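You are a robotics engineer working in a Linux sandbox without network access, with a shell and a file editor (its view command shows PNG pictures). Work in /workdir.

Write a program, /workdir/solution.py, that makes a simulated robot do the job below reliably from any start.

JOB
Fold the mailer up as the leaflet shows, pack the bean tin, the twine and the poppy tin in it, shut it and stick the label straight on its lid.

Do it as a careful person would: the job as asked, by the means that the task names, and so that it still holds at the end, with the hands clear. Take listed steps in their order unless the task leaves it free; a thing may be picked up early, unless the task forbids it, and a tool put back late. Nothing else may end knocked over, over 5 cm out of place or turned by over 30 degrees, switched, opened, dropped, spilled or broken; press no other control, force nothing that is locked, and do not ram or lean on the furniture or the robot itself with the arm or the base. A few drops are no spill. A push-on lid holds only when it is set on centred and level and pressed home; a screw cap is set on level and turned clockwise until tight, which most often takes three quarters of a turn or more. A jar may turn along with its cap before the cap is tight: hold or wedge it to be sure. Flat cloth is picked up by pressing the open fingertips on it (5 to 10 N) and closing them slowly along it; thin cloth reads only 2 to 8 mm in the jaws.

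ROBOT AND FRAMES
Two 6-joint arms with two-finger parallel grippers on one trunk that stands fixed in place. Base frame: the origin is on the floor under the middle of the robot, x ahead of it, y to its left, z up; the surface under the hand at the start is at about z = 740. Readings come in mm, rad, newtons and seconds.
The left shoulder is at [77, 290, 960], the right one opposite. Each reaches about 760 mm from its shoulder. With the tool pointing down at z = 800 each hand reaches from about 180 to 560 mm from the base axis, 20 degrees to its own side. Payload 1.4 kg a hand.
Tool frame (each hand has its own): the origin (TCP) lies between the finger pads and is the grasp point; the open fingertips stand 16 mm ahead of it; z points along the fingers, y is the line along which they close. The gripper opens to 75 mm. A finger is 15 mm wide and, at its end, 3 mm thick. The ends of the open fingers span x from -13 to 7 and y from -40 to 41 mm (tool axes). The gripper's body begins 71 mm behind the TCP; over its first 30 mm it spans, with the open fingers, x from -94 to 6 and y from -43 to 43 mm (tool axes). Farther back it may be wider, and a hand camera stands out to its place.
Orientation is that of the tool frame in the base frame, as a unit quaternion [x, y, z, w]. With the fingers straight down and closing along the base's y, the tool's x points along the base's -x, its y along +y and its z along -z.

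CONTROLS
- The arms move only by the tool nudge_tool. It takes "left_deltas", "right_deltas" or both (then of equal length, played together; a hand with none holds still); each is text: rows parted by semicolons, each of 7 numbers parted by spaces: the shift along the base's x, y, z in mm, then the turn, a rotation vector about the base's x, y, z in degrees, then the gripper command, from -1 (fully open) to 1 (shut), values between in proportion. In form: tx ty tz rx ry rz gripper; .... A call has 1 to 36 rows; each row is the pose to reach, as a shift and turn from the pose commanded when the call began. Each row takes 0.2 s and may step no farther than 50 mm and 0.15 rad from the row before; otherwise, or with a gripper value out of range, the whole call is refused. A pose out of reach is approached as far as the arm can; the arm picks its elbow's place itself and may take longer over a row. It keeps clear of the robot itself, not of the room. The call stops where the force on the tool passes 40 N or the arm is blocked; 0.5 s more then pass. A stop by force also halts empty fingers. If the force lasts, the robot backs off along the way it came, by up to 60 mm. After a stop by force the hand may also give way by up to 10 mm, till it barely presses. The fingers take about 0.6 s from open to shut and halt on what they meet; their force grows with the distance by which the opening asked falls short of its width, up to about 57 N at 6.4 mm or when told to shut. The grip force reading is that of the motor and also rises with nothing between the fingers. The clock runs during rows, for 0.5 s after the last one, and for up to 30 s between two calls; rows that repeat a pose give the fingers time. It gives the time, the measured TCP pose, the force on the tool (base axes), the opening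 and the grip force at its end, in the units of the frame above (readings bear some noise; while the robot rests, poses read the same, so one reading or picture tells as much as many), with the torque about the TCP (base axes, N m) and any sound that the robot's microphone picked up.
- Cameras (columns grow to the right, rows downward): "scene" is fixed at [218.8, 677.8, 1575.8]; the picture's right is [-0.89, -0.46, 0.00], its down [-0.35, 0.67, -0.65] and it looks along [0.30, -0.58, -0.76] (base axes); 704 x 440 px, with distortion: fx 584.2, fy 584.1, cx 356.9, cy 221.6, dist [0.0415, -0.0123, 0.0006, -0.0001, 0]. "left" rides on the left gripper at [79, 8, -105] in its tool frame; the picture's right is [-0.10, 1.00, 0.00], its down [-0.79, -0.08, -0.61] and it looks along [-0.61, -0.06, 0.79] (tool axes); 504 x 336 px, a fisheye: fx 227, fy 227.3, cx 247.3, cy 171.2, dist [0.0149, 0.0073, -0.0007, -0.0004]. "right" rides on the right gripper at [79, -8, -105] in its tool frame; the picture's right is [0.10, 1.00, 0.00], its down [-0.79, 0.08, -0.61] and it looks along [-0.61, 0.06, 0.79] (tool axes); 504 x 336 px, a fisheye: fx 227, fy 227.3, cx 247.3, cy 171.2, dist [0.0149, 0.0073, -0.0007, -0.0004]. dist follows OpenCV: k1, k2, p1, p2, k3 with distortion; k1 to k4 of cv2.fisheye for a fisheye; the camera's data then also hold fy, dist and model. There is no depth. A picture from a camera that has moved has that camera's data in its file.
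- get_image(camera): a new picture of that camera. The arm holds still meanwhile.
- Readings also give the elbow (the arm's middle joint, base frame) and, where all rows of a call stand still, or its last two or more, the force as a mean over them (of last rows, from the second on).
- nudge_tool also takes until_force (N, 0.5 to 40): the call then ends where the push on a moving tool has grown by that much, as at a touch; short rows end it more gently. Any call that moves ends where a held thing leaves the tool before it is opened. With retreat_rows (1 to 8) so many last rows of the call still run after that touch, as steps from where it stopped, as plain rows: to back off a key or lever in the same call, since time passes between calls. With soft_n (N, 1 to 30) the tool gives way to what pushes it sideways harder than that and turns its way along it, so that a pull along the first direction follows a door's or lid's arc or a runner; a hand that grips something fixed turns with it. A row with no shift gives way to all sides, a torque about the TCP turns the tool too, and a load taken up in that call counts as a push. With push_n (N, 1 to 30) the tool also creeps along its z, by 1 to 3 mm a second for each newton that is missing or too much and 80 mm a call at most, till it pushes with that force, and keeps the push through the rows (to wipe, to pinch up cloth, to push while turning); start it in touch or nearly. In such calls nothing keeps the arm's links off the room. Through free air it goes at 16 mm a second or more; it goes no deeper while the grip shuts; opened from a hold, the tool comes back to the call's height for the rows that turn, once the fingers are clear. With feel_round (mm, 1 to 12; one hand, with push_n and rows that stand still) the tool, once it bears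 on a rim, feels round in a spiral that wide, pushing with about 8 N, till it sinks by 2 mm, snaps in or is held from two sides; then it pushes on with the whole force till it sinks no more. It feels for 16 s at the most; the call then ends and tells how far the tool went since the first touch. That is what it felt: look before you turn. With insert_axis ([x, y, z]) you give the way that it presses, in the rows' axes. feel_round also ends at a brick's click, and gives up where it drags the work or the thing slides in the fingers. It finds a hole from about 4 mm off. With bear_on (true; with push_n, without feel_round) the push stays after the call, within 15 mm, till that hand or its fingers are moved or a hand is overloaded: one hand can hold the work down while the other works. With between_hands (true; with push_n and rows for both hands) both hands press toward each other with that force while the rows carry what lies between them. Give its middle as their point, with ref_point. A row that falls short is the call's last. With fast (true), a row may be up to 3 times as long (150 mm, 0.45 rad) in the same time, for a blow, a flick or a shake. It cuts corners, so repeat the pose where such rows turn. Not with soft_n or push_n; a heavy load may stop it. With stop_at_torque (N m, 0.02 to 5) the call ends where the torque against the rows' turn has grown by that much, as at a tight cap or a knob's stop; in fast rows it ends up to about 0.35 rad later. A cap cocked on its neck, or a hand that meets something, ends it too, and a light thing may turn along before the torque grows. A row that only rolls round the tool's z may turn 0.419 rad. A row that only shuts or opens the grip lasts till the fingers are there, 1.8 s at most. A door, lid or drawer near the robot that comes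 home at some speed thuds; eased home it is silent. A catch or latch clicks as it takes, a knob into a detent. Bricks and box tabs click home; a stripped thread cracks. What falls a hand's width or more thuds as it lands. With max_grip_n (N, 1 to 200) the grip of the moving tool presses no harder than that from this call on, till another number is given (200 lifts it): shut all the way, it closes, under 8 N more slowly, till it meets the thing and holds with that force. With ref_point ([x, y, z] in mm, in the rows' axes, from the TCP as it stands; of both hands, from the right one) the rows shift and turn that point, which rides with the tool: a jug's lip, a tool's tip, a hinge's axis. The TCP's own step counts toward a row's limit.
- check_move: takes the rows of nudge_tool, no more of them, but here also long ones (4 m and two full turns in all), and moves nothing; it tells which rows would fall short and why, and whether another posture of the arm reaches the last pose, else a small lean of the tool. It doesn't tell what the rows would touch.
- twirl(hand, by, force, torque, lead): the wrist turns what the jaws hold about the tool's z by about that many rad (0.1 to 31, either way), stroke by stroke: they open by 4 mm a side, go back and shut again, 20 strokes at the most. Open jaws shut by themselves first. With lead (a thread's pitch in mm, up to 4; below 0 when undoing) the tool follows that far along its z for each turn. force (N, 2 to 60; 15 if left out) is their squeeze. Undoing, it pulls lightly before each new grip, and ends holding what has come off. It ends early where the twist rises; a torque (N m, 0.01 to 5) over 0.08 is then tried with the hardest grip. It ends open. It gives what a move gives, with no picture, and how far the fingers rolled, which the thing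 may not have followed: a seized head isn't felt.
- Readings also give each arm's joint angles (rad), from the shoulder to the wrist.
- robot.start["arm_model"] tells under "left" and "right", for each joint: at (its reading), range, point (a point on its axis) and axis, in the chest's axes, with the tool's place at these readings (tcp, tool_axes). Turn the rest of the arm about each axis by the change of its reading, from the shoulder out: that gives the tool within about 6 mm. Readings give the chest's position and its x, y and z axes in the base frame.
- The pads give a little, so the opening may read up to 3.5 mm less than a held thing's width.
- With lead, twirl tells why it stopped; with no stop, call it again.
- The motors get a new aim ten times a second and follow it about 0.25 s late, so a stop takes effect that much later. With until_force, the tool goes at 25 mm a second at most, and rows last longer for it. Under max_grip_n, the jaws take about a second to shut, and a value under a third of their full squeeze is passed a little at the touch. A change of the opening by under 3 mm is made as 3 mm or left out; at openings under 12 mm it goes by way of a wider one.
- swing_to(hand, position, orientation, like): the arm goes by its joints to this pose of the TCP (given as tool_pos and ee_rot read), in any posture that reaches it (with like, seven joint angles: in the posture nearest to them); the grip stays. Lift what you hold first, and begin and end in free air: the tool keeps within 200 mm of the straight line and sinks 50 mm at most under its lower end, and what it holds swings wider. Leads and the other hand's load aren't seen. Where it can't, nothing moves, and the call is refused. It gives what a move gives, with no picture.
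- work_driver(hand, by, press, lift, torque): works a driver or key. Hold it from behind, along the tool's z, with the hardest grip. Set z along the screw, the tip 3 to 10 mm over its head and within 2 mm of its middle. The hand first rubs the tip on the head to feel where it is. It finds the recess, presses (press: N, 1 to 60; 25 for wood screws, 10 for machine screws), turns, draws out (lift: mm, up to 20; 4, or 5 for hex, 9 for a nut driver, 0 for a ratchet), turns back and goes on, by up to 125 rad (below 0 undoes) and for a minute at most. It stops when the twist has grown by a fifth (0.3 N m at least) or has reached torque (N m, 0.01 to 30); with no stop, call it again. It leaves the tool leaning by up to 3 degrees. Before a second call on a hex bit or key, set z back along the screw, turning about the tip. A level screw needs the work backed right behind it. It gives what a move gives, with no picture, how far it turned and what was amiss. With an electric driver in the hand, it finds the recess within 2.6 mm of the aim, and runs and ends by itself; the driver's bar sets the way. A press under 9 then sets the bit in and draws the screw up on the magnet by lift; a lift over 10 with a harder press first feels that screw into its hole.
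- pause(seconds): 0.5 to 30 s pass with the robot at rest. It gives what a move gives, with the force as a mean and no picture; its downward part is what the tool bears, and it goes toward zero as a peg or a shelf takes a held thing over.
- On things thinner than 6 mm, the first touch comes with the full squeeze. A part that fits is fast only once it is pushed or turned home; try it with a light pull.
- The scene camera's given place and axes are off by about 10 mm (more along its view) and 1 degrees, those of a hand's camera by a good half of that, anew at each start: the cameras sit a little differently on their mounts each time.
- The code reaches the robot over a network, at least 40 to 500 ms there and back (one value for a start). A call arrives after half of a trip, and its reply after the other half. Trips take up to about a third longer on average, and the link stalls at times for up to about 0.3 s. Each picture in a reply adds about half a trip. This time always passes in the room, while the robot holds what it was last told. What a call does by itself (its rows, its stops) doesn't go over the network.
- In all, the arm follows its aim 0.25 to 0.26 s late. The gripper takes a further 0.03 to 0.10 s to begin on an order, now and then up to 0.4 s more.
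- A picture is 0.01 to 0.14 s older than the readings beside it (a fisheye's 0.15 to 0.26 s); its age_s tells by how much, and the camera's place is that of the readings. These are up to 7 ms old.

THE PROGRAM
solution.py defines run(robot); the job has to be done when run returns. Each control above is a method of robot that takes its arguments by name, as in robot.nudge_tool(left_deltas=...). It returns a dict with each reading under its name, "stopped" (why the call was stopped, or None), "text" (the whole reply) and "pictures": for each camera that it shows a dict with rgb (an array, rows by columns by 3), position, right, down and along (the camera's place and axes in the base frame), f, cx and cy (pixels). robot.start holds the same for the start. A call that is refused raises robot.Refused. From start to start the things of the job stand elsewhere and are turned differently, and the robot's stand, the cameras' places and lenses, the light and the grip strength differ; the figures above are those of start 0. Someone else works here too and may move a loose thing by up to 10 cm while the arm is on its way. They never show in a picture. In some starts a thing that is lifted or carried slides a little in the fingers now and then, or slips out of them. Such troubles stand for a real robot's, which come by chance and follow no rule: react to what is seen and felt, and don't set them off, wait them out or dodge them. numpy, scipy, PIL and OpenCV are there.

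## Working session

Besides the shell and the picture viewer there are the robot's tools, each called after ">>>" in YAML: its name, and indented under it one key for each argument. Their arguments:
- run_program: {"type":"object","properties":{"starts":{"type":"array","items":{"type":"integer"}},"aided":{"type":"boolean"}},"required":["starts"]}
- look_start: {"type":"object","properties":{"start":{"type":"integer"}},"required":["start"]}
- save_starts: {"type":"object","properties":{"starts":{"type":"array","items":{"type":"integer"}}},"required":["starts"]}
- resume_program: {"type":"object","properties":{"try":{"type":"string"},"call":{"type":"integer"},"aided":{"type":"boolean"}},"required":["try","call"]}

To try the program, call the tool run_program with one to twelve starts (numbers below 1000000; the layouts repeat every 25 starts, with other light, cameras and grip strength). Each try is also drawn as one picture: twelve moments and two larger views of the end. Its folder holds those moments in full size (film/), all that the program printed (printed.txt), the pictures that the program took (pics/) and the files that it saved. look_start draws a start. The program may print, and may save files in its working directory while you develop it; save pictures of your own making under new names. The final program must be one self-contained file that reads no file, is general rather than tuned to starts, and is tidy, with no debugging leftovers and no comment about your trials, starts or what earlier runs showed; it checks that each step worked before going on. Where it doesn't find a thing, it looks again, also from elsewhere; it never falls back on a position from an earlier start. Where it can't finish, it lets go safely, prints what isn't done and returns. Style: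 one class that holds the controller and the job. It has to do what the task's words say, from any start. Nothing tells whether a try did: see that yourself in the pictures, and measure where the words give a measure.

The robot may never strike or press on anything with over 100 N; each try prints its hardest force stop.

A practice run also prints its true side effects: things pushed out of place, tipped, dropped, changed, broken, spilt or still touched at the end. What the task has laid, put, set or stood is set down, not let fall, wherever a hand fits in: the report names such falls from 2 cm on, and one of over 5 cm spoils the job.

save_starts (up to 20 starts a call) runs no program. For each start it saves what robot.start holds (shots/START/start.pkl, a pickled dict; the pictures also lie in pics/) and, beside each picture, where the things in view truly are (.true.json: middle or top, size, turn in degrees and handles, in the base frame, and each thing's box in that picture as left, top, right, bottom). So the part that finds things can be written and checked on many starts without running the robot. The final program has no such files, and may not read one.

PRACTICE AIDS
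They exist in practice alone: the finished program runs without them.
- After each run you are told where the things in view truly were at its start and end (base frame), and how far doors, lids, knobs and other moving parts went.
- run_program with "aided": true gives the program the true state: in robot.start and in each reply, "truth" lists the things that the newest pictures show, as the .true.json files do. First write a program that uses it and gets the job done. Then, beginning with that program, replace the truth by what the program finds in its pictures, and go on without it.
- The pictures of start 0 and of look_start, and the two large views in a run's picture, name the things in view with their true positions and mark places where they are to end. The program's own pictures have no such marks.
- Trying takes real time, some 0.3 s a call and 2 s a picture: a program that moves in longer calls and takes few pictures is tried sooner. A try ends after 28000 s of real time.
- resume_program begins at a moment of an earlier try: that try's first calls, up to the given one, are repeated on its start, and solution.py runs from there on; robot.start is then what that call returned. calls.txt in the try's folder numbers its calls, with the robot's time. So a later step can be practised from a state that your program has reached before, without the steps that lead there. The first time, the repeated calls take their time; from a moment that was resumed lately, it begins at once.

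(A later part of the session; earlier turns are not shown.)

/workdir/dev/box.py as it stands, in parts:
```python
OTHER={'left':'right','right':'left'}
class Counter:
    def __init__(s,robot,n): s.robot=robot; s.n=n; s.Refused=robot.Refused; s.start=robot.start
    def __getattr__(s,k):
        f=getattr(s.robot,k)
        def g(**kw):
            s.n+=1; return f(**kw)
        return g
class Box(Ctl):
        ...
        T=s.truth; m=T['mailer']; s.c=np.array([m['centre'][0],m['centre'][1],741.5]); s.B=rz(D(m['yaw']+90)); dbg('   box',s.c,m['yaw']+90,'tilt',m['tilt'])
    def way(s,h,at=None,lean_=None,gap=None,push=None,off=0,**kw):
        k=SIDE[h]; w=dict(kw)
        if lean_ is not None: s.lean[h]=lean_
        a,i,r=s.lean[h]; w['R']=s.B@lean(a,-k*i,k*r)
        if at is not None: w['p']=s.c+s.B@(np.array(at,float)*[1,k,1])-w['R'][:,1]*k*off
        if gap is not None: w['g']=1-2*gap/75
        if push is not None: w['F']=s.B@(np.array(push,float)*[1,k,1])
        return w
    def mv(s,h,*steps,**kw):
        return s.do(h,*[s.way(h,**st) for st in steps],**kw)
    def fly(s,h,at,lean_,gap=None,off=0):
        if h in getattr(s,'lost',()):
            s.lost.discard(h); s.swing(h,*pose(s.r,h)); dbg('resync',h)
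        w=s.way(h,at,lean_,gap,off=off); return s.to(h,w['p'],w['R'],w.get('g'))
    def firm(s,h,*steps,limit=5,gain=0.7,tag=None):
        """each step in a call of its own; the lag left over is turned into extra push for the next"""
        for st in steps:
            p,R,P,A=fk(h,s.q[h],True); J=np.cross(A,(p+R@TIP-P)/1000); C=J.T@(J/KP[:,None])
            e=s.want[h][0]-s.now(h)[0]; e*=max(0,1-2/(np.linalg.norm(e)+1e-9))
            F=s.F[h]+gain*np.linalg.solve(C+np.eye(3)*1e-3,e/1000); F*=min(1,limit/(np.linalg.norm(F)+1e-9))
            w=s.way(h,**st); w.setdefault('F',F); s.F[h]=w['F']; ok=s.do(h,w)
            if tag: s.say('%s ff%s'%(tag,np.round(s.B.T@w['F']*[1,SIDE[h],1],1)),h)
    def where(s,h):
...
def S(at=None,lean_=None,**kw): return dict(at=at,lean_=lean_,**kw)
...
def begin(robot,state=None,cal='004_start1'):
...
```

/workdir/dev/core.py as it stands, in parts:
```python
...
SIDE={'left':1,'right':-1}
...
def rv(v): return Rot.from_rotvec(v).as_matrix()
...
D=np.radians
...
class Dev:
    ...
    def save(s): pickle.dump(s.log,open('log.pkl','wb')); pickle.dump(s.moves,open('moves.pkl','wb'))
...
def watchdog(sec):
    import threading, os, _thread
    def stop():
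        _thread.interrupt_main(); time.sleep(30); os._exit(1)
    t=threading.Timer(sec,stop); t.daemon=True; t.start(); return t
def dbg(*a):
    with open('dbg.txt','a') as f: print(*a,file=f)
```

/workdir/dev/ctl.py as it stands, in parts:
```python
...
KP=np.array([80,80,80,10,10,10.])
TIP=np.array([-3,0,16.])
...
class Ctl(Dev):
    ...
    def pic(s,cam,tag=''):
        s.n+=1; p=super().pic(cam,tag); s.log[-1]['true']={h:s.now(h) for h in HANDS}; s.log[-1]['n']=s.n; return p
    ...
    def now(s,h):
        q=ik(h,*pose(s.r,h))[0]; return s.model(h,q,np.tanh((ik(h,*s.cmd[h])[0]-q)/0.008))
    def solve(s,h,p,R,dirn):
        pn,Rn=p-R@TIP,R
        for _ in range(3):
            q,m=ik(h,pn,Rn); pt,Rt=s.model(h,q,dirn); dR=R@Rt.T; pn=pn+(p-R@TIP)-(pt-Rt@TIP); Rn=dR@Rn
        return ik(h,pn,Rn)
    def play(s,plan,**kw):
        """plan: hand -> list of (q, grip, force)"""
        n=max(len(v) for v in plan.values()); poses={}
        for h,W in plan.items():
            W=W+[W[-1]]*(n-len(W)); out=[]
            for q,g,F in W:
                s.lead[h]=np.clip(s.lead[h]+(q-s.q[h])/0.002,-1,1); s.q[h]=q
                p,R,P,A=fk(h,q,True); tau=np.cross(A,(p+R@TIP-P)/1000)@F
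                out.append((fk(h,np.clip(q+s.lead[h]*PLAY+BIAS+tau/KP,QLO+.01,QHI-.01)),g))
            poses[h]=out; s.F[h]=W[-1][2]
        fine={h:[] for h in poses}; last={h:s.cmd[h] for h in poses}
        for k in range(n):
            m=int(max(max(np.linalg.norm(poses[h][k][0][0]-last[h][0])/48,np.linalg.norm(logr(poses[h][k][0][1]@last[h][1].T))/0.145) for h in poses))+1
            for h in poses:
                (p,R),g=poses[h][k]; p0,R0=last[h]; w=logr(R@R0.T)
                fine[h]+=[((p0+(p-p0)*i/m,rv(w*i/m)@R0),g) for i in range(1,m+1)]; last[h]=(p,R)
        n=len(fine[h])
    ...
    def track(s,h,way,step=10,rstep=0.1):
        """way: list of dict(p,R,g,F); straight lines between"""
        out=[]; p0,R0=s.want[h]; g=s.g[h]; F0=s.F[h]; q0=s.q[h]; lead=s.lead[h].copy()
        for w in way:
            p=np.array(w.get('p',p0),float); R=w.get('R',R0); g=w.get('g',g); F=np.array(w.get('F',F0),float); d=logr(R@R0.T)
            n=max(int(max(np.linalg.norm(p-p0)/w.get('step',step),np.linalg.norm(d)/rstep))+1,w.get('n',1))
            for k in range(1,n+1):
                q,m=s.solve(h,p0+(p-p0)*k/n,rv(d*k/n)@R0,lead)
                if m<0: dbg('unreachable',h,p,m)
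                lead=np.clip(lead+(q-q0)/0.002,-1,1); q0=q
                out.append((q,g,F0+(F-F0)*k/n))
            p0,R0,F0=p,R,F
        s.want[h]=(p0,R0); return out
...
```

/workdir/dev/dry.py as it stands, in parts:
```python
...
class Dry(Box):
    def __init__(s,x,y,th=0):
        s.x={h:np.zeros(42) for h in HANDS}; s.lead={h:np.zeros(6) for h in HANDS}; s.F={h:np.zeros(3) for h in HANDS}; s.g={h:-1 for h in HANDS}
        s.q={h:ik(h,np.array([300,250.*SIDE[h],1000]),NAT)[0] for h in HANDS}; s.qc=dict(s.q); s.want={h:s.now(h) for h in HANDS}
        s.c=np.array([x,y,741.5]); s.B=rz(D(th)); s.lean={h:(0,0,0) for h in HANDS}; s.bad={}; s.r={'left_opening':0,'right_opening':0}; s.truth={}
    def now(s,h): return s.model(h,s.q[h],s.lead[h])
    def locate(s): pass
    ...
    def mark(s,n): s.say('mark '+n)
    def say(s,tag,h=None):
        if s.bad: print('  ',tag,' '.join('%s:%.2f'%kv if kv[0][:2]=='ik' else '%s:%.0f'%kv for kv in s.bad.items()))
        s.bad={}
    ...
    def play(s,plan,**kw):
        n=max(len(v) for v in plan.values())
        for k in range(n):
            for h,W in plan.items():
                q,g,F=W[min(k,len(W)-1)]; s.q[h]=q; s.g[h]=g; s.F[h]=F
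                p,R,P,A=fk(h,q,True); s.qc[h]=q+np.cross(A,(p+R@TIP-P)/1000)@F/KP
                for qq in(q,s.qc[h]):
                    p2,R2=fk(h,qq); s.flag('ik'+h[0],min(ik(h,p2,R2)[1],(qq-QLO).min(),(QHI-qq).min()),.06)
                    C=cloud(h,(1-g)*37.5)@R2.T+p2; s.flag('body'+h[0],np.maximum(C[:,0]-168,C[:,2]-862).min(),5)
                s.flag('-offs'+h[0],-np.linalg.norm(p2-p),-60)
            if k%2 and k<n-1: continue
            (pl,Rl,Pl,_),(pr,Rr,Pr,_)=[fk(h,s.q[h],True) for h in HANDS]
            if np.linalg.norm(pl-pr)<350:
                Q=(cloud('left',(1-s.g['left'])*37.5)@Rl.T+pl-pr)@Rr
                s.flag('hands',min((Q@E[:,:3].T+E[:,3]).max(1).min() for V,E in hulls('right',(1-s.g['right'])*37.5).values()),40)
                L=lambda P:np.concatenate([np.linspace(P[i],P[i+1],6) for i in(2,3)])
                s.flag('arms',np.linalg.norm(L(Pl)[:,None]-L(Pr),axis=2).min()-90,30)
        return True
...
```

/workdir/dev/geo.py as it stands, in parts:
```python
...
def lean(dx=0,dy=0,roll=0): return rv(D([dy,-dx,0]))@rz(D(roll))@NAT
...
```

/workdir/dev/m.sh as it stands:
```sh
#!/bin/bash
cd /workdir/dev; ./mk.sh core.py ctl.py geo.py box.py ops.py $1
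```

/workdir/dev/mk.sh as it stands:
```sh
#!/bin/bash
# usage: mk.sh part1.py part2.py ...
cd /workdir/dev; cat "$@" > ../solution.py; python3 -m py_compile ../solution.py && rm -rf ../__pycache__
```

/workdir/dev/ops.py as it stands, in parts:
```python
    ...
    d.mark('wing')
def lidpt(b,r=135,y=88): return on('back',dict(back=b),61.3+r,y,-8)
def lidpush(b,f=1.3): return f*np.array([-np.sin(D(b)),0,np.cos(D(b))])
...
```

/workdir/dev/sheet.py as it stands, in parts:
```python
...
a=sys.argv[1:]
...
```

```bash
cd /workdir/dev; python3 - <<'E'
import re
s=open('ctl.py').read()
s=s.replace("np.zeros(3)","np.zeros(6)")
s=s.replace("tau=np.cross(A,(p+R@TIP-P)/1000)@F\n","tau=np.cross(A,(p+R@TIP-P)/1000)@F[:3]+A@F[3:]\n")
s=s.replace("F=np.array(w.get('F',F0),float);","F=np.r_[w.get('F',F0),0,0,0][:6];")
open('ctl.py','w').write(s)
s=open('box.py').read()
s=s.replace("""        a,i,r=s.lean[h]; w['R']=s.B@lean(a,-k*i,k*r)
""","""        M=np.diag([1.,k,1]); w['R']=s.B@M@own(s.lean[h])@M
""")
s=s.replace("def way(s,h,at=None,lean_=None,gap=None,push=None,off=0,**kw):","def way(s,h,at=None,lean_=None,gap=None,push=None,off=0,twist=(0,0,0),**kw):")
s=s.replace("w['F']=s.B@(np.array(push,float)*[1,k,1])","w['F']=np.r_[s.B@M@push,k*s.B@M@twist]")
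s=s.replace("F=s.F[h]+gain*np.linalg.solve(C+np.eye(3)*1e-3,e/1000); F*=min(1,limit/(np.linalg.norm(F)+1e-9))","F=s.F[h][:3]+gain*np.linalg.solve(C+np.eye(3)*1e-3,e/1000); F=np.r_[F*min(1,limit/(np.linalg.norm(F)+1e-9)),0,0,0]")
s=s.replace("np.round(s.B.T@w['F']*","np.round(s.B.T@w['F'][:3]*")
s=s.replace("class Counter:","def own(v): return v if np.ndim(v)==2 else lean(v[0],-v[1],v[2])\nclass Counter:")
open('box.py','w').write(s)
s=open('dry.py').read()
s=s.replace("s.F={h:np.zeros(3)","s.F={h:np.zeros(6)").replace("np.cross(A,(p+R@TIP-P)/1000)@F/KP","(np.cross(A,(p+R@TIP-P)/1000)@F[:3]+A@F[3:])/KP").replace("'left_opening':0,'right_opening':0","'left_opening':70,'right_opening':70")
open('dry.py','w').write(s)
s=open('ops.py').read()
s=s[s.index('def lidpt'):]
new='''UP=np.array([0,0,1.])
def lift(d,h,edge,u,lean_,top,press=13,squeeze=8,spare=7,moment=0.15,tag='lift'):
    """one finger outside the free edge, the other on the card; squeeze and turn about the inner finger"""
    u=np.r_[u,0.]; axis=np.cross(UP,u); foot=np.r_[edge,1.5]+u*(75-spare); R0=own(lean_)
    def at(a,gap,z=0,force=None,share=1,m=0,**kw):
        Q=rv(axis*D(a)); arm=Q@u*gap/2; F=-UP*(force or 0)
        return S(foot-arm+UP*z,Q@R0,push=F,twist=share*np.cross(arm/1000,F)+axis*m,**kw)
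    st=at(-3,75,50); d.fly(h,st['at'],st['lean_'],75)
    d.mv(h,at(-3,75,10,step=15),at(-3,75,0,step=4),at(-3,75,0,press,0.3,n=4),S(n=1)); d.say(tag+' landed',h)
    d.mv(h,S(gap=0),max_grip_n=squeeze); d.say(tag+' squeezed',h)
    gap=d.r[h+'_opening']
    d.mv(h,at(-2,gap,0,press,1,moment/2,n=2),at(10,gap,0,press,1,moment,n=4)); d.say(tag+' 10',h)
    d.mv(h,*[at(a,gap,0,press,1,moment) for a in np.linspace(10,top,int(top/5))],S(n=2)); d.say(tag+' top',h)
    d.mv(h,S(gap=75),max_grip_n=200); d.say(tag+' open',h)
    d.mv(h,at(top,gap,0,n=2),at(top,gap,25),at(0,gap,80+top,step=25)); d.say(tag+' off',h)
def flaps_up(d):
    lift(d,'right',(-134.3,30),(1,0),(0,22,-90),48,tag='front'); d.locate()
    lift(d,'right',(0,249),(0,-1),(18,0,0),52,tag='rstrip'); d.locate()
    d.fly('right',(0,300,200),(0,0,0))
    lift(d,'left',(0,249),(0,-1),(18,0,0),52,tag='lstrip'); d.locate()
    d.fly('left',(0,300,200),(0,0,0))
    lift(d,'right',(131.5,122),(-1,0),(0,5,-90),62,spare=6,squeeze=10,press=15,tag='back'); d.locate()
    d.mark('flaps')
'''
open('ops.py','w').write(new+s)
E
cat > e6.py <<'E'
def run(robot):
    watchdog(900)
    d=begin(robot); d.fly('left',(0,300,200),(0,0,0))
    flaps_up(d)
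E
OMP_NUM_THREADS=1 python3 dry.py "flaps_up(d)"; ./m.sh e6.py
```

```text
box 372 -52
   back top -offsr:-93
   back open -offsr:-93
box 372 20
   front 10 -offsr:-61
   back top -offsr:-89
   back open -offsr:-88
box 372 110
   front landed -offsr:-64
   front squeezed -offsr:-64
   front 10 -offsr:-69
   front top ikr:0.03
   front open ikr:0.03
   front off ikr:-0.02
   rstrip top ikr:0.04
   rstrip open ikr:0.04
   rstrip off ikr:-0.01
   back landed ikr:0.04
   back top -offsr:-91
   back open -offsr:-90
   back off ikr:-0.10
```

>>> run_program:
  starts: [1]
  aided: true

```text
start 1: the program ran to its end; ended at 88 s after 31 calls; force stops 0; side effects: none; picture: runs/018_start1/film.png
truly, at the start (base frame, mm): mailer middle [372.0, -52.0, 741.0], turned -90.0 degrees; bean tin middle [578.0, -306.0, 748.0], turned -135.0 degrees; mailer inside top [376.0, -52.0, 743.0], turned -90.0 degrees; twine middle [727.0, -370.0, 749.0], turned 165.0 degrees; poppy tin middle [491.0, -406.0, 748.0], turned 135.0 degrees; label middle [456.0, 309.0, 815.0], turned -59.0 degrees; mailer left front ear middle [276.0, 71.0, 741.0], turned to -0.0 degrees (shut 90.0, open 0.0); mailer front wall middle [275.0, -52.0, 741.0], turned to 0.0 degrees (shut 90.0, open 0.0); mailer left outer wall middle [373.0, 83.0, 741.0], turned to 0.0 degrees (shut 90.0, open 0.0); mailer left wall top middle [373.0, 123.0, 741.0], turned to 0.0 degrees (shut 90.0, open 0.0); mailer left inner wall middle [373.0, 162.0, 741.0], turned to 0.0 degrees (shut 90.0, open 0.0); mailer left back ear middle [469.0, 70.0, 741.0], turned to 0.0 degrees (shut 90.0, open 0.0); mailer right front ear middle [275.0, -175.0, 741.0], turned to -0.0 degrees (shut 90.0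, open 0.0); mailer back wall middle [470.0, -53.0, 741.0], turned to -0.0 degrees (shut 90.0, open 0.0); mailer right outer wall middle [372.0, -187.0, 741.0], turned to 0.0 degrees (shut 90.0, open 0.0); mailer right wall top middle [372.0, -227.0, 741.0], turned to 0.0 degrees (shut 90.0, open 0.0)
truly, at the end (base frame, mm): mailer middle [384.0, -43.0, 742.0], turned -89.0 degrees; bean tin middle [578.0, -306.0, 748.0], turned -135.0 degrees; mailer inside top [388.0, -43.0, 743.0], turned -89.0 degrees; twine middle [727.0, -370.0, 749.0], turned 165.0 degrees; poppy tin middle [491.0, -406.0, 748.0], turned 135.0 degrees; label middle [456.0, 309.0, 815.0], turned -59.0 degrees; mailer right back ear middle [483.0, -164.0, 742.0], turned to 0.0 degrees (shut 90.0, open 0.0); mailer right outer wall middle [386.0, -178.0, 741.0], turned to -0.0 degrees (shut 90.0, open 0.0); mailer right lid wing middle [581.0, -154.0, 742.0], turned to -0.0 degrees (shut 90.0, open 0.0); mailer right wall top middle [387.0, -218.0, 742.0], turned to 0.2 degrees (shut 90.0, open 0.0); mailer back wall middle [483.0, -41.0, 741.0], turned to -0.0 degrees (shut 90.0, open 0.0); mailer right inner wall middle [387.0, -257.0, 742.0], turned to 0.2 degrees (shut 90.0, open 0.0); label feeder middle [488.0, 328.0, 777.0], turned -59.0 degrees; mailer lid middle [579.0, -40.0, 742.0], turned to 0.1 degrees (shut 90.0, open 0.0); mailer left inner wall middle [382.0, 171.0, 742.0], turned to 0.1 degrees (shut 90.0, open 0.0); mailer right front ear middle [289.0, -167.0, 742.0], turned to 0.0 degrees (shut 90.0, open 0.0)
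truly, parts that move: mailer left front ear turns from 90 (shut) to 0 (open) degrees: -0 at the start, -0 to -0 on the way, -0 at the end; mailer front wall turns from 90 (shut) to 0 (open) degrees: 0 at the start, 0 to 0.9 on the way, 0.7 at the end; mailer left outer wall turns from 90 (shut) to 0 (open) degrees: 0 at the start, 0 to 0 on the way, 0 at the end; mailer left wall top turns from 90 (shut) to 0 (open) degrees: 0 at the start, -0.2 to 0 on the way, -0.1 at the end; mailer left inner wall turns from 90 (shut) to 0 (open) degrees: 0 at the start, 0 to 0.2 on the way, 0.1 at the end; mailer left back ear turns from 90 (shut) to 0 (open) degrees: 0 at the start, 0 to 0 on the way, 0 at the end; mailer right front ear turns from 90 (shut) to 0 (open) degrees: -0 at the start, -0 to -0 on the way, 0 at the end; mailer back wall turns from 90 (shut) to 0 (open) degrees: -0 at the start, -0 to -0 on the way, -0 at the end
```

```bash
cd /workdir; cat $(ls -d runs/* | tail -1)/dbg.txt | cut -c1-200 | head -60
```

```text
   box [372.  -52.  741.5] 0.0 tilt 0
3 9s front landed r at [-117.   35.    0.] err [-13.   5.   1.] F [-4. -1. 28.] op 74  (372, -52, 742, 0, 0)
4 11s front squeezed r at [-107.   34.    0.] err [-3.  4.  1.] F [-4. -2. 23.] op 54  (372, -52, 742, 0, 0)
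5 13s front 10 r at [-97.  33.   8.] err [-4.  3.  1.] F [-3. -2. 17.] op 38  (372, -52, 742, 0, 0)
6 16s front top r at [-81.  34.   3.] err [  4.   4. -18.] F [-7. -2.  9.] op 0  (368, -52, 742, 0, 0)
7 18s front open r at [-100.   32.   31.] err [-15.   2.   9.] F [-3. -0. 14.] op 74  (368, -52, 742, 0, 0)
8 22s front off r at [-98.  28. 134.] err [-5. -2.  5.] F [4. 3. 2.] op 75  (387, -44, 742, 0, 0)
   box [387.  -44.  741.5] 0.0 tilt 0
10 29s rstrip landed r at [-10. 220.   1.] err [-10.   1.   1.] F [-2. -0. 23.] op 75  (387, -44, 742, 0, 0)
11 31s rstrip squeezed r at [-10. 220.   1.] err [-10.   1.   1.] F [-1. -1. 25.] op 73  (387, -45, 742, 0, 0)
12 34s rstrip 10 r at [ -8. 211.   7.] err [-8. -6. -1.] F [-2. -1. 16.] op 46  (387, -48, 742, 1, 0)
13 37s rstrip top r at [ -8. 193.   3.] err [ -8. -11. -27.] F [-4. -6.  7.] op 0  (386, -53, 742, 1, 0)
14 39s rstrip open r at [ -5. 211.  32.] err [-5.  7.  2.] F [-0. -1. 12.] op 74  (386, -53, 742, 1, 0)
15 43s rstrip off r at [  0. 221. 136.] err [0. 4. 3.] F [ 0.  2. -4.] op 75  (386, -53, 742, 1, 0)
   box [386.  -53.  741.5] 1.0 tilt 0
18 50s lstrip landed l at [ -6. 223.  -2.] err [-6.  4. -1.] F [ 0. -3. 22.] op 75  (386, -53, 742, 1, 0)
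19 52s lstrip squeezed l at [ -5. 222.  -1.] err [-5.  3. -1.] F [-1. -0. 22.] op 68  (386, -50, 742, 1, 0)
20 54s lstrip 10 l at [ -5. 210.   5.] err [-5. -4. -3.] F [-0.  0. 14.] op 40  (385, -47, 742, 1, 0)
21 58s lstrip top l at [ -5. 198.   4.] err [ -5.  -3. -25.] F [-4.  9.  8.] op 0  (384, -41, 742, 0, 0)
22 59s lstrip open l at [ -2. 215.  32.] err [-2. 13.  4.] F [ 1.  2. 12.] op 74  (384, -41, 742, 0, 0)
23 63s lstrip off l at [ -1. 220. 138.] err [-1.  5.  4.] F [ 6. -4.  1.] op 75  (384, -41, 742, 0, 0)
   box [384.  -41.  741.5] 0.0 tilt 0
26 72s back landed r at [ 97. 118.  -2.] err [-3. -4. -1.] F [-0.  0. 19.] op 75  (384, -41, 742, 0, 0)
27 74s back squeezed r at [ 99. 118.  -2.] err [-1. -4. -2.] F [-3. -1. 18.] op 68  (384, -42, 742, 1, 0)
28 78s back 10 r at [ 87. 120.   3.] err [-9. -2. -4.] F [-0.  0.  8.] op 25  (389, -44, 742, 2, 0)
29 82s back top r at [ 59. 130.   1.] err [-19.   8. -31.] F [ 4.  1. 10.] op 0  (385, -43, 742, 1, 0)
30 84s back open r at [ 75. 129.  32.] err [-3.  7.  1.] F [ 1. -2. 17.] op 74  (385, -43, 742, 1, 0)
31 88s back off r at [108. 120. 145.] err [12. -2.  1.] F [-11.  -3.  -2.] op 75  (384, -43, 742, 1, 0)
   box [384.  -43.  741.5] 1.0 tilt 0
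MARK flaps call 31
```

```bash
cd /workdir/dev; cat > e9.py <<'E'
def trial(d,h,edge,u,lean_,press,squeeze,close,tilt=-3,spare=7,top=40,moment=0.12,pics=False):
    dbg('--- trial',press,squeeze,close,tilt)
    u=np.r_[u,0.]; axis=np.cross(UP,u); foot=np.r_[edge,1.5]+u*(75-spare); R0=own(lean_)
    def at(a,gap_,z=0,force=0,share=1,m=0,**kw):
        Q=rv(axis*D(a)); arm=Q@u*gap_/2; F=-UP*force
        return S(foot-arm+UP*z,Q@R0,push=F,twist=share*np.cross(arm/1000,F)+axis*m,**kw)
    def say(t):
        p,R=d.now(h); y=d.B.T@R[:,1]*[1,SIDE[h],1]; y*=np.sign(y@u)
        d.say('%s tilt %.1f gf %.1f'%(t,-np.degrees(np.arcsin(y[2])),d.r[h+'_grip_force']),h)
    st=at(tilt,75,40); d.fly(h,st['at'],st['lean_'],75)
    d.mv(h,at(tilt,75,10,step=15),at(tilt,75,-6,step=4),S(n=1)); say('touch')
    d.mv(h,at(tilt,75,0,press,0,n=4),S(n=1)); say('landed')
    if pics: d.pic('left'); d.pic(h)
    d.mv(h,S(gap=75-close,n=3),max_grip_n=25); say('closed')
    if pics: d.pic('left'); d.pic(h)
    gap=d.r[h+'_opening']
    d.mv(h,at(tilt,gap,0,press,0.5,gap=0,n=3),max_grip_n=squeeze); say('squeezed')
    for a in(0,4,10,20,top):
        d.mv(h,at(a,gap,0,press,1,moment,n=3)); say(a)
        if d.r[h+'_opening']<25: break
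    d.mv(h,S(gap=75),max_grip_n=200)
    d.mv(h,at(a,gap,0,n=2),at(a,gap,25),at(0,gap,60,step=25)); say('off'); d.locate()
def run(robot):
    watchdog(900)
    d=begin(robot); d.fly('left',(110,-140,45),(25,55,0),0)
    trial(d,'right',(0,249),(0,-1),(12,0,0),14,7,14,pics=True)
    d.fly('left',(0,200,200),(0,0,0),0)
    trial(d,'right',(-134.3,30),(1,0),(0,15,-90),14,7,14,tilt=-5)
    d.fly('right',(0,300,200),(0,0,0))
    trial(d,'left',(0,249),(0,-1),(12,0,0),14,4,14,tilt=-5)
    d.save()
E
sed -i 's/d.fly(.left.,(110,-140,45),(25,55,0),0)/d.fly("left",(130,-100,60),(35,50,0),0)/' e9.py
./m.sh e9.py
```

```text
(no output)
```

>>> run_program:
  starts: [1]
  aided: true

```text
start 1: the program ran to its end; ended at 75 s after 37 calls; force stops 0; side effects: none; picture: runs/019_start1/film.png
truly, at the start (base frame, mm): mailer middle [372.0, -52.0, 741.0], turned -90.0 degrees; bean tin middle [578.0, -306.0, 748.0], turned -135.0 degrees; mailer inside top [376.0, -52.0, 743.0], turned -90.0 degrees; twine middle [727.0, -370.0, 749.0], turned 165.0 degrees; poppy tin middle [491.0, -406.0, 748.0], turned 135.0 degrees; label middle [456.0, 309.0, 815.0], turned -59.0 degrees; mailer left front ear middle [276.0, 71.0, 741.0], turned to -0.0 degrees (shut 90.0, open 0.0); mailer front wall middle [275.0, -52.0, 741.0], turned to 0.0 degrees (shut 90.0, open 0.0); mailer left outer wall middle [373.0, 83.0, 741.0], turned to 0.0 degrees (shut 90.0, open 0.0); mailer left wall top middle [373.0, 123.0, 741.0], turned to 0.0 degrees (shut 90.0, open 0.0); mailer left inner wall middle [373.0, 162.0, 741.0], turned to 0.0 degrees (shut 90.0, open 0.0); mailer left back ear middle [469.0, 70.0, 741.0], turned to 0.0 degrees (shut 90.0, open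 0.0); mailer right front ear middle [275.0, -175.0, 741.0], turned to -0.0 degrees (shut 90.0, open 0.0); mailer back wall middle [470.0, -53.0, 741.0], turned to -0.0 degrees (shut 90.0, open 0.0); mailer right outer wall middle [372.0, -187.0, 741.0], turned to 0.0 degrees (shut 90.0, open 0.0); mailer right wall top middle [372.0, -227.0, 741.0], turned to 0.0 degrees (shut 90.0, open 0.0)
truly, at the end (base frame, mm): mailer middle [365.0, -49.0, 742.0], turned -91.0 degrees; bean tin middle [578.0, -306.0, 748.0], turned -135.0 degrees; mailer inside top [369.0, -49.0, 743.0], turned -91.0 degrees; twine middle [727.0, -370.0, 749.0], turned 165.0 degrees; poppy tin middle [491.0, -406.0, 748.0], turned 135.0 degrees; label middle [456.0, 309.0, 815.0], turned -59.0 degrees; mailer left inner wall middle [369.0, 165.0, 742.0], turned to 0.1 degrees (shut 90.0, open 0.0); mailer left wall top middle [368.0, 126.0, 742.0], turned to -0.1 degrees (shut 90.0, open 0.0); mailer left outer wall middle [368.0, 86.0, 742.0], turned to 0.0 degrees (shut 90.0, open 0.0); mailer left front ear middle [271.0, 76.0, 742.0], turned to 0.0 degrees (shut 90.0, open 0.0); mailer left back ear middle [464.0, 72.0, 742.0], turned to 0.0 degrees (shut 90.0, open 0.0); label feeder middle [488.0, 328.0, 777.0], turned -59.0 degrees; mailer left lid wing middle [562.0, 63.0, 742.0], turned to 0.0 degrees (shut 90.0, open 0.0); mailer right inner wall middle [362.0, -263.0, 742.0], turned to 0.1 degrees (shut 90.0, open 0.0); mailer front wall middle [268.0, -47.0, 741.0], turned to 0.0 degrees (shut 90.0, open 0.0); mailer back wall middle [464.0, -50.0, 742.0], turned to -0.0 degrees (shut 90.0, open 0.0)
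truly, parts that move: mailer left front ear turns from 90 (shut) to 0 (open) degrees: -0 at the start, -0 to -0 on the way, 0 at the end; mailer front wall turns from 90 (shut) to 0 (open) degrees: 0 at the start, 0 to 4.6 on the way, 0 at the end; mailer left outer wall turns from 90 (shut) to 0 (open) degrees: 0 at the start, 0 to 0 on the way, 0 at the end; mailer left wall top turns from 90 (shut) to 0 (open) degrees: 0 at the start, -0.2 to 0 on the way, -0.1 at the end; mailer left inner wall turns from 90 (shut) to 0 (open) degrees: 0 at the start, 0 to 0.2 on the way, 0.1 at the end; mailer left back ear turns from 90 (shut) to 0 (open) degrees: 0 at the start, 0 to 0 on the way, 0 at the end; mailer right front ear turns from 90 (shut) to 0 (open) degrees: -0 at the start, -0 to 0.1 on the way, 0.1 at the end; mailer back wall turns from 90 (shut) to 0 (open) degrees: -0 at the start, -0 to -0 on the way, -0 at the end
```

```bash
cd /workdir; cat $(ls -d runs/* | tail -1)/dbg.txt | cut -c1-200 | head -60; ls $(ls -d runs/* | tail -1)/pics
```

```text
   box [372.  -52.  741.5] 0.0 tilt 0
--- trial 14 7 14 -3
3 9s touch tilt -3.3 gf 0.0 r at [ -6. 214.   2.] err [-6. -5.  8.] F [-3.  0. 14.] op 75  (372, -52, 741, 0, 0)
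4 11s landed tilt -3.3 gf 0.1 r at [ -7. 214.   2.] err [-7. -4.  2.] F [-2. -0.  5.] op 75  (372, -52, 741, 0, 0)
7 14s closed tilt -3.1 gf 0.0 r at [ -7. 216.   1.] err [-7. -2.  2.] F [-3.  3.  7.] op 61  (373, -49, 742, 0, 0)
10 17s squeezed tilt -1.6 gf 7.4 r at [ -6. 218.   2.] err [-6.  7.  2.] F [-2. -5.  7.] op 53  (373, -48, 742, 0, 0)
11 18s 0 tilt 1.7 gf 7.7 r at [ -6. 218.   4.] err [-6.  7.  2.] F [-0. -4.  9.] op 53 Rinnerwall=4 (373, -48, 742, 0, 0)
12 20s 4 tilt 5.5 gf 6.6 r at [ -6. 217.   7.] err [-6.  6.  3.] F [-5. -5. 14.] op 53 Rinnerwall=8 (373, -48, 742, 0, 0)
13 22s 10 tilt 10.9 gf 0.1 r at [ -6. 209.   4.] err [-6. -2. -2.] F [-4.  0. 16.] op 28  (373, -50, 742, 0, 0)
14 24s 20 tilt 18.8 gf 33.2 r at [ -6. 201.   2.] err [ -6.  -8. -10.] F [-2. -0. 11.] op 0  (372, -56, 742, 0, 0)
16 29s off tilt 0.9 gf 0.1 r at [  1. 217.  64.] err [1. 6. 2.] F [ 7.  1. -2.] op 75  (373, -53, 742, 0, 0)
   box [373.  -53.  741.5] 0.0 tilt 0
--- trial 14 7 14 -5
19 39s touch tilt -4.5 gf 0.1 r at [-108.   33.   -1.] err [-5.  3.  7.] F [-5. -3. 18.] op 75  (373, -53, 742, 0, 0)
20 41s landed tilt -4.3 gf 0.1 r at [-110.   34.   -0.] err [-7.  4.  2.] F [-2. -1.  5.] op 75  (373, -53, 742, 0, 0)
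21 42s closed tilt -4.5 gf 0.3 r at [-107.   34.    0.] err [-3.  4.  2.] F [-4. -1.  4.] op 61  (370, -53, 742, 0, 0)
22 44s squeezed tilt -3.0 gf 7.9 r at [-107.   34.    0.] err [-10.   4.   1.] F [-10.  -1.  21.] op 58  (370, -53, 742, 0, 0)
23 45s 0 tilt 2.5 gf 8.5 r at [-107.   34.    4.] err [-10.   4.   3.] F [-7. -0. 22.] op 59 frontwall=5 (370, -53, 742, 0, 0)
24 48s 4 tilt 5.8 gf 0.1 r at [-99.  34.   4.] err [-3.  4.  1.] F [-4. -1. 17.] op 40  (369, -53, 742, 0, 0)
25 49s 10 tilt 9.7 gf 0.3 r at [-90.  33.   4.] err [ 6.  3. -3.] F [-2. -1. 12.] op 13  (366, -53, 742, -1, 0)
27 53s off tilt 0.1 gf 0.1 r at [-102.   27.   64.] err [-5. -3.  2.] F [ 7.  4. -1.] op 75  (365, -53, 742, -1, 0)
   box [365.  -53.  741.5] -1.0 tilt 0
--- trial 14 4 14 -5
30 62s touch tilt -5.1 gf 0.0 l at [ -7. 220.   1.] err [-7.  2.  9.] F [-4.  0. 17.] op 75  (365, -53, 742, -1, 0)
31 64s landed tilt -4.7 gf 0.1 l at [ -8. 221.   2.] err [-8.  2.  3.] F [-3. -1.  6.] op 75  (365, -53, 742, -1, 0)
32 65s closed tilt -4.2 gf 0.0 l at [ -9. 222.   1.] err [-9.  4.  3.] F [0. 0. 7.] op 61  (365, -53, 742, -1, 0)
33 67s squeezed tilt -2.6 gf 4.2 l at [-10. 223.  -2.] err [-10.  11.  -1.] F [-3.  6. 20.] op 50  (365, -52, 742, -1, 0)
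34 69s 0 tilt 2.4 gf 0.0 l at [-10. 217.   0.] err [-10.   5.  -1.] F [-2.  3. 17.] op 37  (365, -51, 742, -1, 0)
35 70s 4 tilt 4.5 gf 0.5 l at [-10. 210.   1.] err [-10.  -1.  -3.] F [-3.  2. 15.] op 13  (365, -48, 742, -1, 0)
37 74s off tilt -0.3 gf 0.0 l at [  6. 209.  66.] err [ 6. -3.  4.] F [-1. -1. -4.] op 75  (365, -49, 742, -1, 0)
   box [365.  -49.  741.5] -1.0 tilt 0
000_left.json
000_left.png
000_right.json
000_right.png
000_scene.json
000_scene.png
006_left.json
006_left.png
008_right.json
008_right.png
010_left.json
010_left.png
011_right.json
011_right.png
```

```bash
cd /workdir/dev; cat sheet.py; python3 - <<'E'
from PIL import Image
import glob
d=sorted(glob.glob('/workdir/runs/019*'))[0]+'/pics/'
ims=[Image.open(d+n+'.png') for n in('006_left','008_right','010_left','011_right')]
W=Image.new('RGB',(1008,672))
for i,m in enumerate(ims): W.paste(m,((i%2)*504,(i//2)*336))
W.save('/workdir/pics/a.png')
E
```

```text
import sys,cv2,numpy as np,glob,os
# sheet.py [run] cols scale names...
a=sys.argv[1:]
run=sorted(glob.glob('/workdir/runs/*'))[-1] if a[0]=='-' else glob.glob(f'/workdir/runs/{a[0]}*')[0]
cols=int(a[1]); w=int(a[2]); fs=[]
for n in a[3:]: fs+=sorted(glob.glob(f'{run}/pics/{n}*.png') or glob.glob(f'{run}/{n}*.png'))
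ims=[]
for f in fs:
    im=cv2.imread(f); im=(255*(im/255.)**0.8).astype(np.uint8); im=cv2.resize(im,(w,int(w*0.65)),interpolation=cv2.INTER_CUBIC if w>im.shape[1] else cv2.INTER_AREA)
    cv2.putText(im,os.path.basename(f)[:-4],(3,14),0,0.5,(0,255,255),1); ims.append(im)
while len(ims)%cols: ims.append(ims[0]*0)
cv2.imwrite('/workdir/pics/a.png',np.vstack([np.hstack(ims[i:i+cols]) for i in range(0,len(ims),cols)]))
```

View /workdir/pics/a.png

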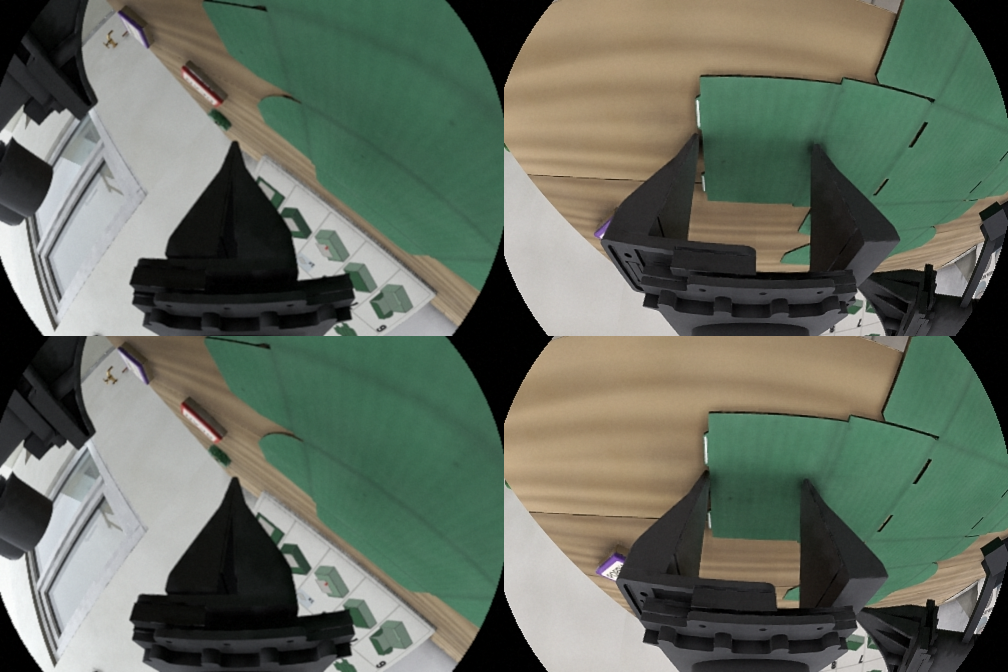

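```bash
cd /workdir/dev; cat > e9.py <<'E'
def trial(d,h,edge,u,lean_,press,squeeze,share=0.6,tilt=-2.3,spare=5,top=45,moment=0.12,test=()):
    dbg('--- trial',press,squeeze,share,tilt)
    u=np.r_[u,0.]; axis=np.cross(UP,u); foot=np.r_[edge,1.5]+u*(75-spare); R0=own(lean_)
    def at(a,gap_,z=0,force=0,share=1,m=0,**kw):
        Q=rv(axis*D(a)); arm=Q@u*gap_/2; F=-UP*force
        return S(foot-arm+UP*z,Q@R0,push=F,twist=share*np.cross(arm/1000,F)+axis*m,**kw)
    def say(t):
        p,R=d.now(h); y=d.B.T@R[:,1]*[1,SIDE[h],1]; y*=np.sign(y@u)
        d.say('%s tilt %.1f gf %.1f'%(t,-np.degrees(np.arcsin(y[2])),d.r[h+'_grip_force']),h)
    st=at(tilt,75,40); d.fly(h,st['at'],st['lean_'],75)
    d.mv(h,at(tilt,75,10,step=15),at(tilt,75,-4,step=4),at(tilt,75,-4,press/2,0,n=2),at(tilt,75,-4,press,share,n=3),S(n=1)); say('landed')
    d.mv(h,S(gap=58,n=6),max_grip_n=squeeze); say('closed')
    for f in test:
        d.mv(h,S(gap=50,n=4),max_grip_n=f); say('f%d'%f)
    gap=d.r[h+'_opening']; foot-=u*0
    for a in(3,10,20,32,top):
        d.mv(h,at(a,gap,-4,press*(1-a/120),1,moment,n=3,gap=gap-5)); say(a)
        if d.r[h+'_grip_force']<1: break
    d.mv(h,S(gap=75),max_grip_n=200)
    d.mv(h,at(a,gap,0,n=2),at(a,gap,25),at(0,gap,60,step=25)); say('off'); d.locate()
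def run(robot):
    watchdog(900)
    d=begin(robot); d.fly('left',(0,200,200),(0,0,0),0)
    trial(d,'right',(0,249),(0,-1),(8,0,0),20,9)
    trial(d,'right',(-134.3,30),(1,0),(0,15,-90),20,10)
    d.fly('right',(0,300,200),(0,0,0))
    trial(d,'left',(0,249),(0,-1),(8,0,0),20,6,share=0.8,test=(8,10,12,15,20))
    d.save()
E
./m.sh e9.py
```

```text
(no output)
```

>>> run_program:
  starts: [1]
  aided: true

```text
start 1: the program ran to its end; ended at 74 s after 34 calls; force stops 1, the hardest at 49 N; side effects: none; picture: runs/020_start1/film.png
truly, at the start (base frame, mm): mailer middle [372.0, -52.0, 741.0], turned -90.0 degrees; bean tin middle [578.0, -306.0, 748.0], turned -135.0 degrees; mailer inside top [376.0, -52.0, 743.0], turned -90.0 degrees; twine middle [727.0, -370.0, 749.0], turned 165.0 degrees; poppy tin middle [491.0, -406.0, 748.0], turned 135.0 degrees; label middle [456.0, 309.0, 815.0], turned -59.0 degrees; mailer left front ear middle [276.0, 71.0, 741.0], turned to -0.0 degrees (shut 90.0, open 0.0); mailer front wall middle [275.0, -52.0, 741.0], turned to 0.0 degrees (shut 90.0, open 0.0); mailer left outer wall middle [373.0, 83.0, 741.0], turned to 0.0 degrees (shut 90.0, open 0.0); mailer left wall top middle [373.0, 123.0, 741.0], turned to 0.0 degrees (shut 90.0, open 0.0); mailer left inner wall middle [373.0, 162.0, 741.0], turned to 0.0 degrees (shut 90.0, open 0.0); mailer left back ear middle [469.0, 70.0, 741.0], turned to 0.0 degrees (shut 90.0, open 0.0); mailer right front ear middle [275.0, -175.0, 741.0], turned to -0.0 degrees (shut 90.0, open 0.0); mailer back wall middle [470.0, -53.0, 741.0], turned to -0.0 degrees (shut 90.0, open 0.0); mailer right outer wall middle [372.0, -187.0,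 741.0], turned to 0.0 degrees (shut 90.0, open 0.0); mailer right wall top middle [372.0, -227.0, 741.0], turned to 0.0 degrees (shut 90.0, open 0.0)
truly, at the end (base frame, mm): mailer middle [374.0, -49.0, 742.0], turned -91.0 degrees; bean tin middle [578.0, -306.0, 748.0], turned -135.0 degrees; mailer inside top [378.0, -49.0, 743.0], turned -91.0 degrees; twine middle [727.0, -370.0, 749.0], turned 165.0 degrees; poppy tin middle [491.0, -406.0, 748.0], turned 135.0 degrees; label middle [456.0, 309.0, 815.0], turned -59.0 degrees; mailer left inner wall middle [377.0, 163.0, 752.0], turned to 18.2 degrees (shut 90.0, open 0.0); mailer left wall top middle [376.0, 125.0, 742.0], turned to -1.2 degrees (shut 90.0, open 0.0); mailer left outer wall middle [376.0, 86.0, 742.0], turned to 0.1 degrees (shut 90.0, open 0.0); mailer left front ear middle [279.0, 74.0, 742.0], turned to 0.0 degrees (shut 90.0, open 0.0); mailer left back ear middle [472.0, 72.0, 742.0], turned to 0.0 degrees (shut 90.0, open 0.0); label feeder middle [488.0, 328.0, 777.0], turned -59.0 degrees; mailer right inner wall middle [371.0, -263.0, 746.0], turned to 7.5 degrees (shut 90.0, open 0.0); mailer left lid wing middle [570.0, 62.0, 742.0], turned to 0.0 degrees (shut 90.0, open 0.0); mailer front wall middle [276.0, -48.0, 742.0], turned to 0.0 degrees (shut 90.0, open 0.0); mailer back wall middle [472.0, -51.0, 742.0], turned to -0.0 degrees (shut 90.0, open 0.0)
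truly, parts that move: mailer left front ear turns from 90 (shut) to 0 (open) degrees: -0 at the start, -0 to -0 on the way, 0 at the end; mailer front wall turns from 90 (shut) to 0 (open) degrees: 0 at the start, 0 to 2.5 on the way, 0 at the end; mailer left outer wall turns from 90 (shut) to 0 (open) degrees: 0 at the start, 0 to 0.1 on the way, 0.1 at the end; mailer left wall top turns from 90 (shut) to 0 (open) degrees: 0 at the start, -2 to 0.2 on the way, -1.2 at the end; mailer left inner wall turns from 90 (shut) to 0 (open) degrees: 0 at the start, 0 to 48.6 on the way, 18.2 at the end; mailer left back ear turns from 90 (shut) to 0 (open) degrees: 0 at the start, 0 to 0 on the way, 0 at the end; mailer right front ear turns from 90 (shut) to 0 (open) degrees: -0 at the start, -0 to -0 on the way, 0 at the end; mailer back wall turns from 90 (shut) to 0 (open) degrees: -0 at the start, -0 to -0 on the way, -0 at the end
```

```bash
cd /workdir; cat $(ls -d runs/* | tail -1)/dbg.txt | cut -c1-200 | head -60
```

```text
   box [372.  -52.  741.5] 0.0 tilt 0
--- trial 20 9 0.6 -2.3
3 8s landed tilt -1.7 gf 0.0 r at [ -9. 213.  -3.] err [-9. -3.  1.] F [-2.  2. 28.] op 75  (372, -52, 742, 0, 0)
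4 10s closed tilt -1.6 gf 11.4 r at [ -8. 213.  -3.] err [-8. -3.  1.] F [-2.  1. 29.] op 74  (372, -53, 742, 0, 0)
5 12s 3 tilt 2.7 gf 9.5 r at [ -6. 213.   3.] err [-6. -3.  3.] F [-3. -2. 13.] op 73 Rinnerwall=4 (372, -53, 742, 0, 0)
6 13s 10 tilt 9.2 gf 8.2 r at [ -6. 212.   6.] err [-6. -3.  2.] F [-3. -2. 24.] op 73 Rinnerwall=10 (372, -53, 742, 0, 0)
7 15s 20 tilt 19.1 gf 6.7 r at [ -5. 209.  13.] err [-5. -4.  3.] F [-5. -2. 22.] op 73 Rinnerwall=16 Rwalltop=6 (372, -53, 742, 0, 0)
8 17s 32 tilt 31.8 gf 0.0 r at [ -4. 204.  19.] err [-4. -6.  2.] F [-3. -2. 18.] op 68 Rinnerwall=8 (372, -51, 742, 0, 0)
10 22s off tilt 1.1 gf 0.1 r at [  1. 221.  63.] err [1. 5. 2.] F [ 7.  1. -1.] op 75 Rinnerwall=8 (372, -51, 742, 0, 0)
   box [372.  -51.  741.5] 0.0 tilt 0
--- trial 20 10 0.6 -2.3
   >> 12 ["right hand out of reach, approached as far as the arm can: row 12 (row 12: the arm would meet the robot's body; short by 9.0 mm and 0.035 rad)"]
12 29s landed tilt -1.3 gf 0.1 r at [-112.   38.   -4.] err [ 0. -0.  0.] F [-2. -2. 29.] op 74 Rinnerwall=8 (372, -51, 742, 0, 0)
13 31s closed tilt -4.4 gf 12.1 r at [-106.   36.   -3.] err [ 6. -2.  1.] F [-1.  1. 23.] op 62 Rinnerwall=8 (372, -51, 742, 0, 0)
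   >> 14 ['stopped in row 4 (right hand): the force on the tool passed its limit at 49 N (the readings are from after the stop); the commanded pose is now the measured one']
14 33s 3 tilt -2.3 gf 5.2 r at [-102.   34.    2.] err [ 0. -0.  0.] F [2. 1. 6.] op 61 frontwall=2 Rinnerwall=8 (372, -51, 742, 0, 0)
15 34s 10 tilt 12.0 gf 0.0 r at [-101.   32.    6.] err [-6.  2.  3.] F [-3. -0. 28.] op 56 Rinnerwall=8 (374, -51, 742, 0, 0)
17 38s off tilt 0.2 gf 0.1 r at [-101.   30.   58.] err [-6.  0. -4.] F [ 5.  3. -1.] op 75 Rinnerwall=8 (375, -51, 742, 0, 0)
   box [375.  -51.  741.5] 0.0 tilt 0
resync right
--- trial 20 6 0.8 -2.3
21 49s landed tilt -0.7 gf 0.1 l at [-11. 225.  -7.] err [-11.   9.  -3.] F [-2.  1. 29.] op 75 Rinnerwall=8 (375, -51, 742, 0, 0)
22 51s closed tilt -1.9 gf 5.7 l at [-11. 221.  -7.] err [-11.   5.  -3.] F [-2. -1. 29.] op 65 Rinnerwall=8 (375, -50, 742, 0, 0)
23 53s f8 tilt -1.9 gf 5.0 l at [-11. 220.  -7.] err [-11.   3.  -3.] F [ 0.  0. 28.] op 64 Rinnerwall=8 (375, -50, 742, 0, 0)
24 55s f10 tilt -2.0 gf 10.4 l at [-11. 219.  -6.] err [-11.   3.  -2.] F [ 1.  3. 29.] op 63 Rinnerwall=8 (375, -50, 742, 0, 0)
25 57s f12 tilt -2.0 gf 11.8 l at [-11. 219.  -6.] err [-11.   3.  -2.] F [ 2.  2. 28.] op 63 Rinnerwall=8 (375, -50, 742, 0, 0)
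26 59s f15 tilt -2.0 gf 15.2 l at [-11. 219.  -6.] err [-11.   3.  -2.] F [ 2.  2. 29.] op 63 Rinnerwall=8 (375, -50, 742, 0, 0)
27 60s f20 tilt -2.0 gf 20.9 l at [-11. 219.  -6.] err [-11.   3.  -2.] F [ 2.  2. 29.] op 63 Rinnerwall=8 (375, -50, 742, 0, 0)
28 62s 3 tilt 3.9 gf 20.2 l at [ -8. 217.   0.] err [-8.  7.  1.] F [-0.  4. 26.] op 63 Linnerwall=7 Rinnerwall=8 (375, -50, 742, 0, 0)
29 64s 10 tilt 10.9 gf 19.7 l at [ -8. 215.   5.] err [-8.  5.  2.] F [-2.  3. 24.] op 63 Linnerwall=14 Rinnerwall=8 (375, -50, 742, 0, 0)
30 65s 20 tilt 21.4 gf 19.7 l at [ -7. 213.  12.] err [-7.  4.  4.] F [-2.  2. 22.] op 63 Linnerwall=24 Rinnerwall=8 (375, -50, 742, 0, 0)
31 67s 32 tilt 33.2 gf 19.4 l at [ -6. 209.  19.] err [-6.  3.  5.] F [-4.  3. 20.] op 63 Linnerwall=36 Rinnerwall=8 (375, -50, 742, 0, 0)
32 68s 45 tilt 46.2 gf 13.8 l at [ -6. 203.  26.] err [-6.  2.  6.] F [-5.  4. 18.] op 61 Linnerwall=49 Rinnerwall=8 (374, -49, 742, -1, 0)
34 73s off tilt 2.1 gf 0.2 l at [ -1. 219.  58.] err [-1.  8. -3.] F [ 7. -4. -1.] op 75 Linnerwall=18 Rinnerwall=8 (374, -49, 742, -1, 0)
   box [374.  -49.  741.5] -1.0 tilt 0
```

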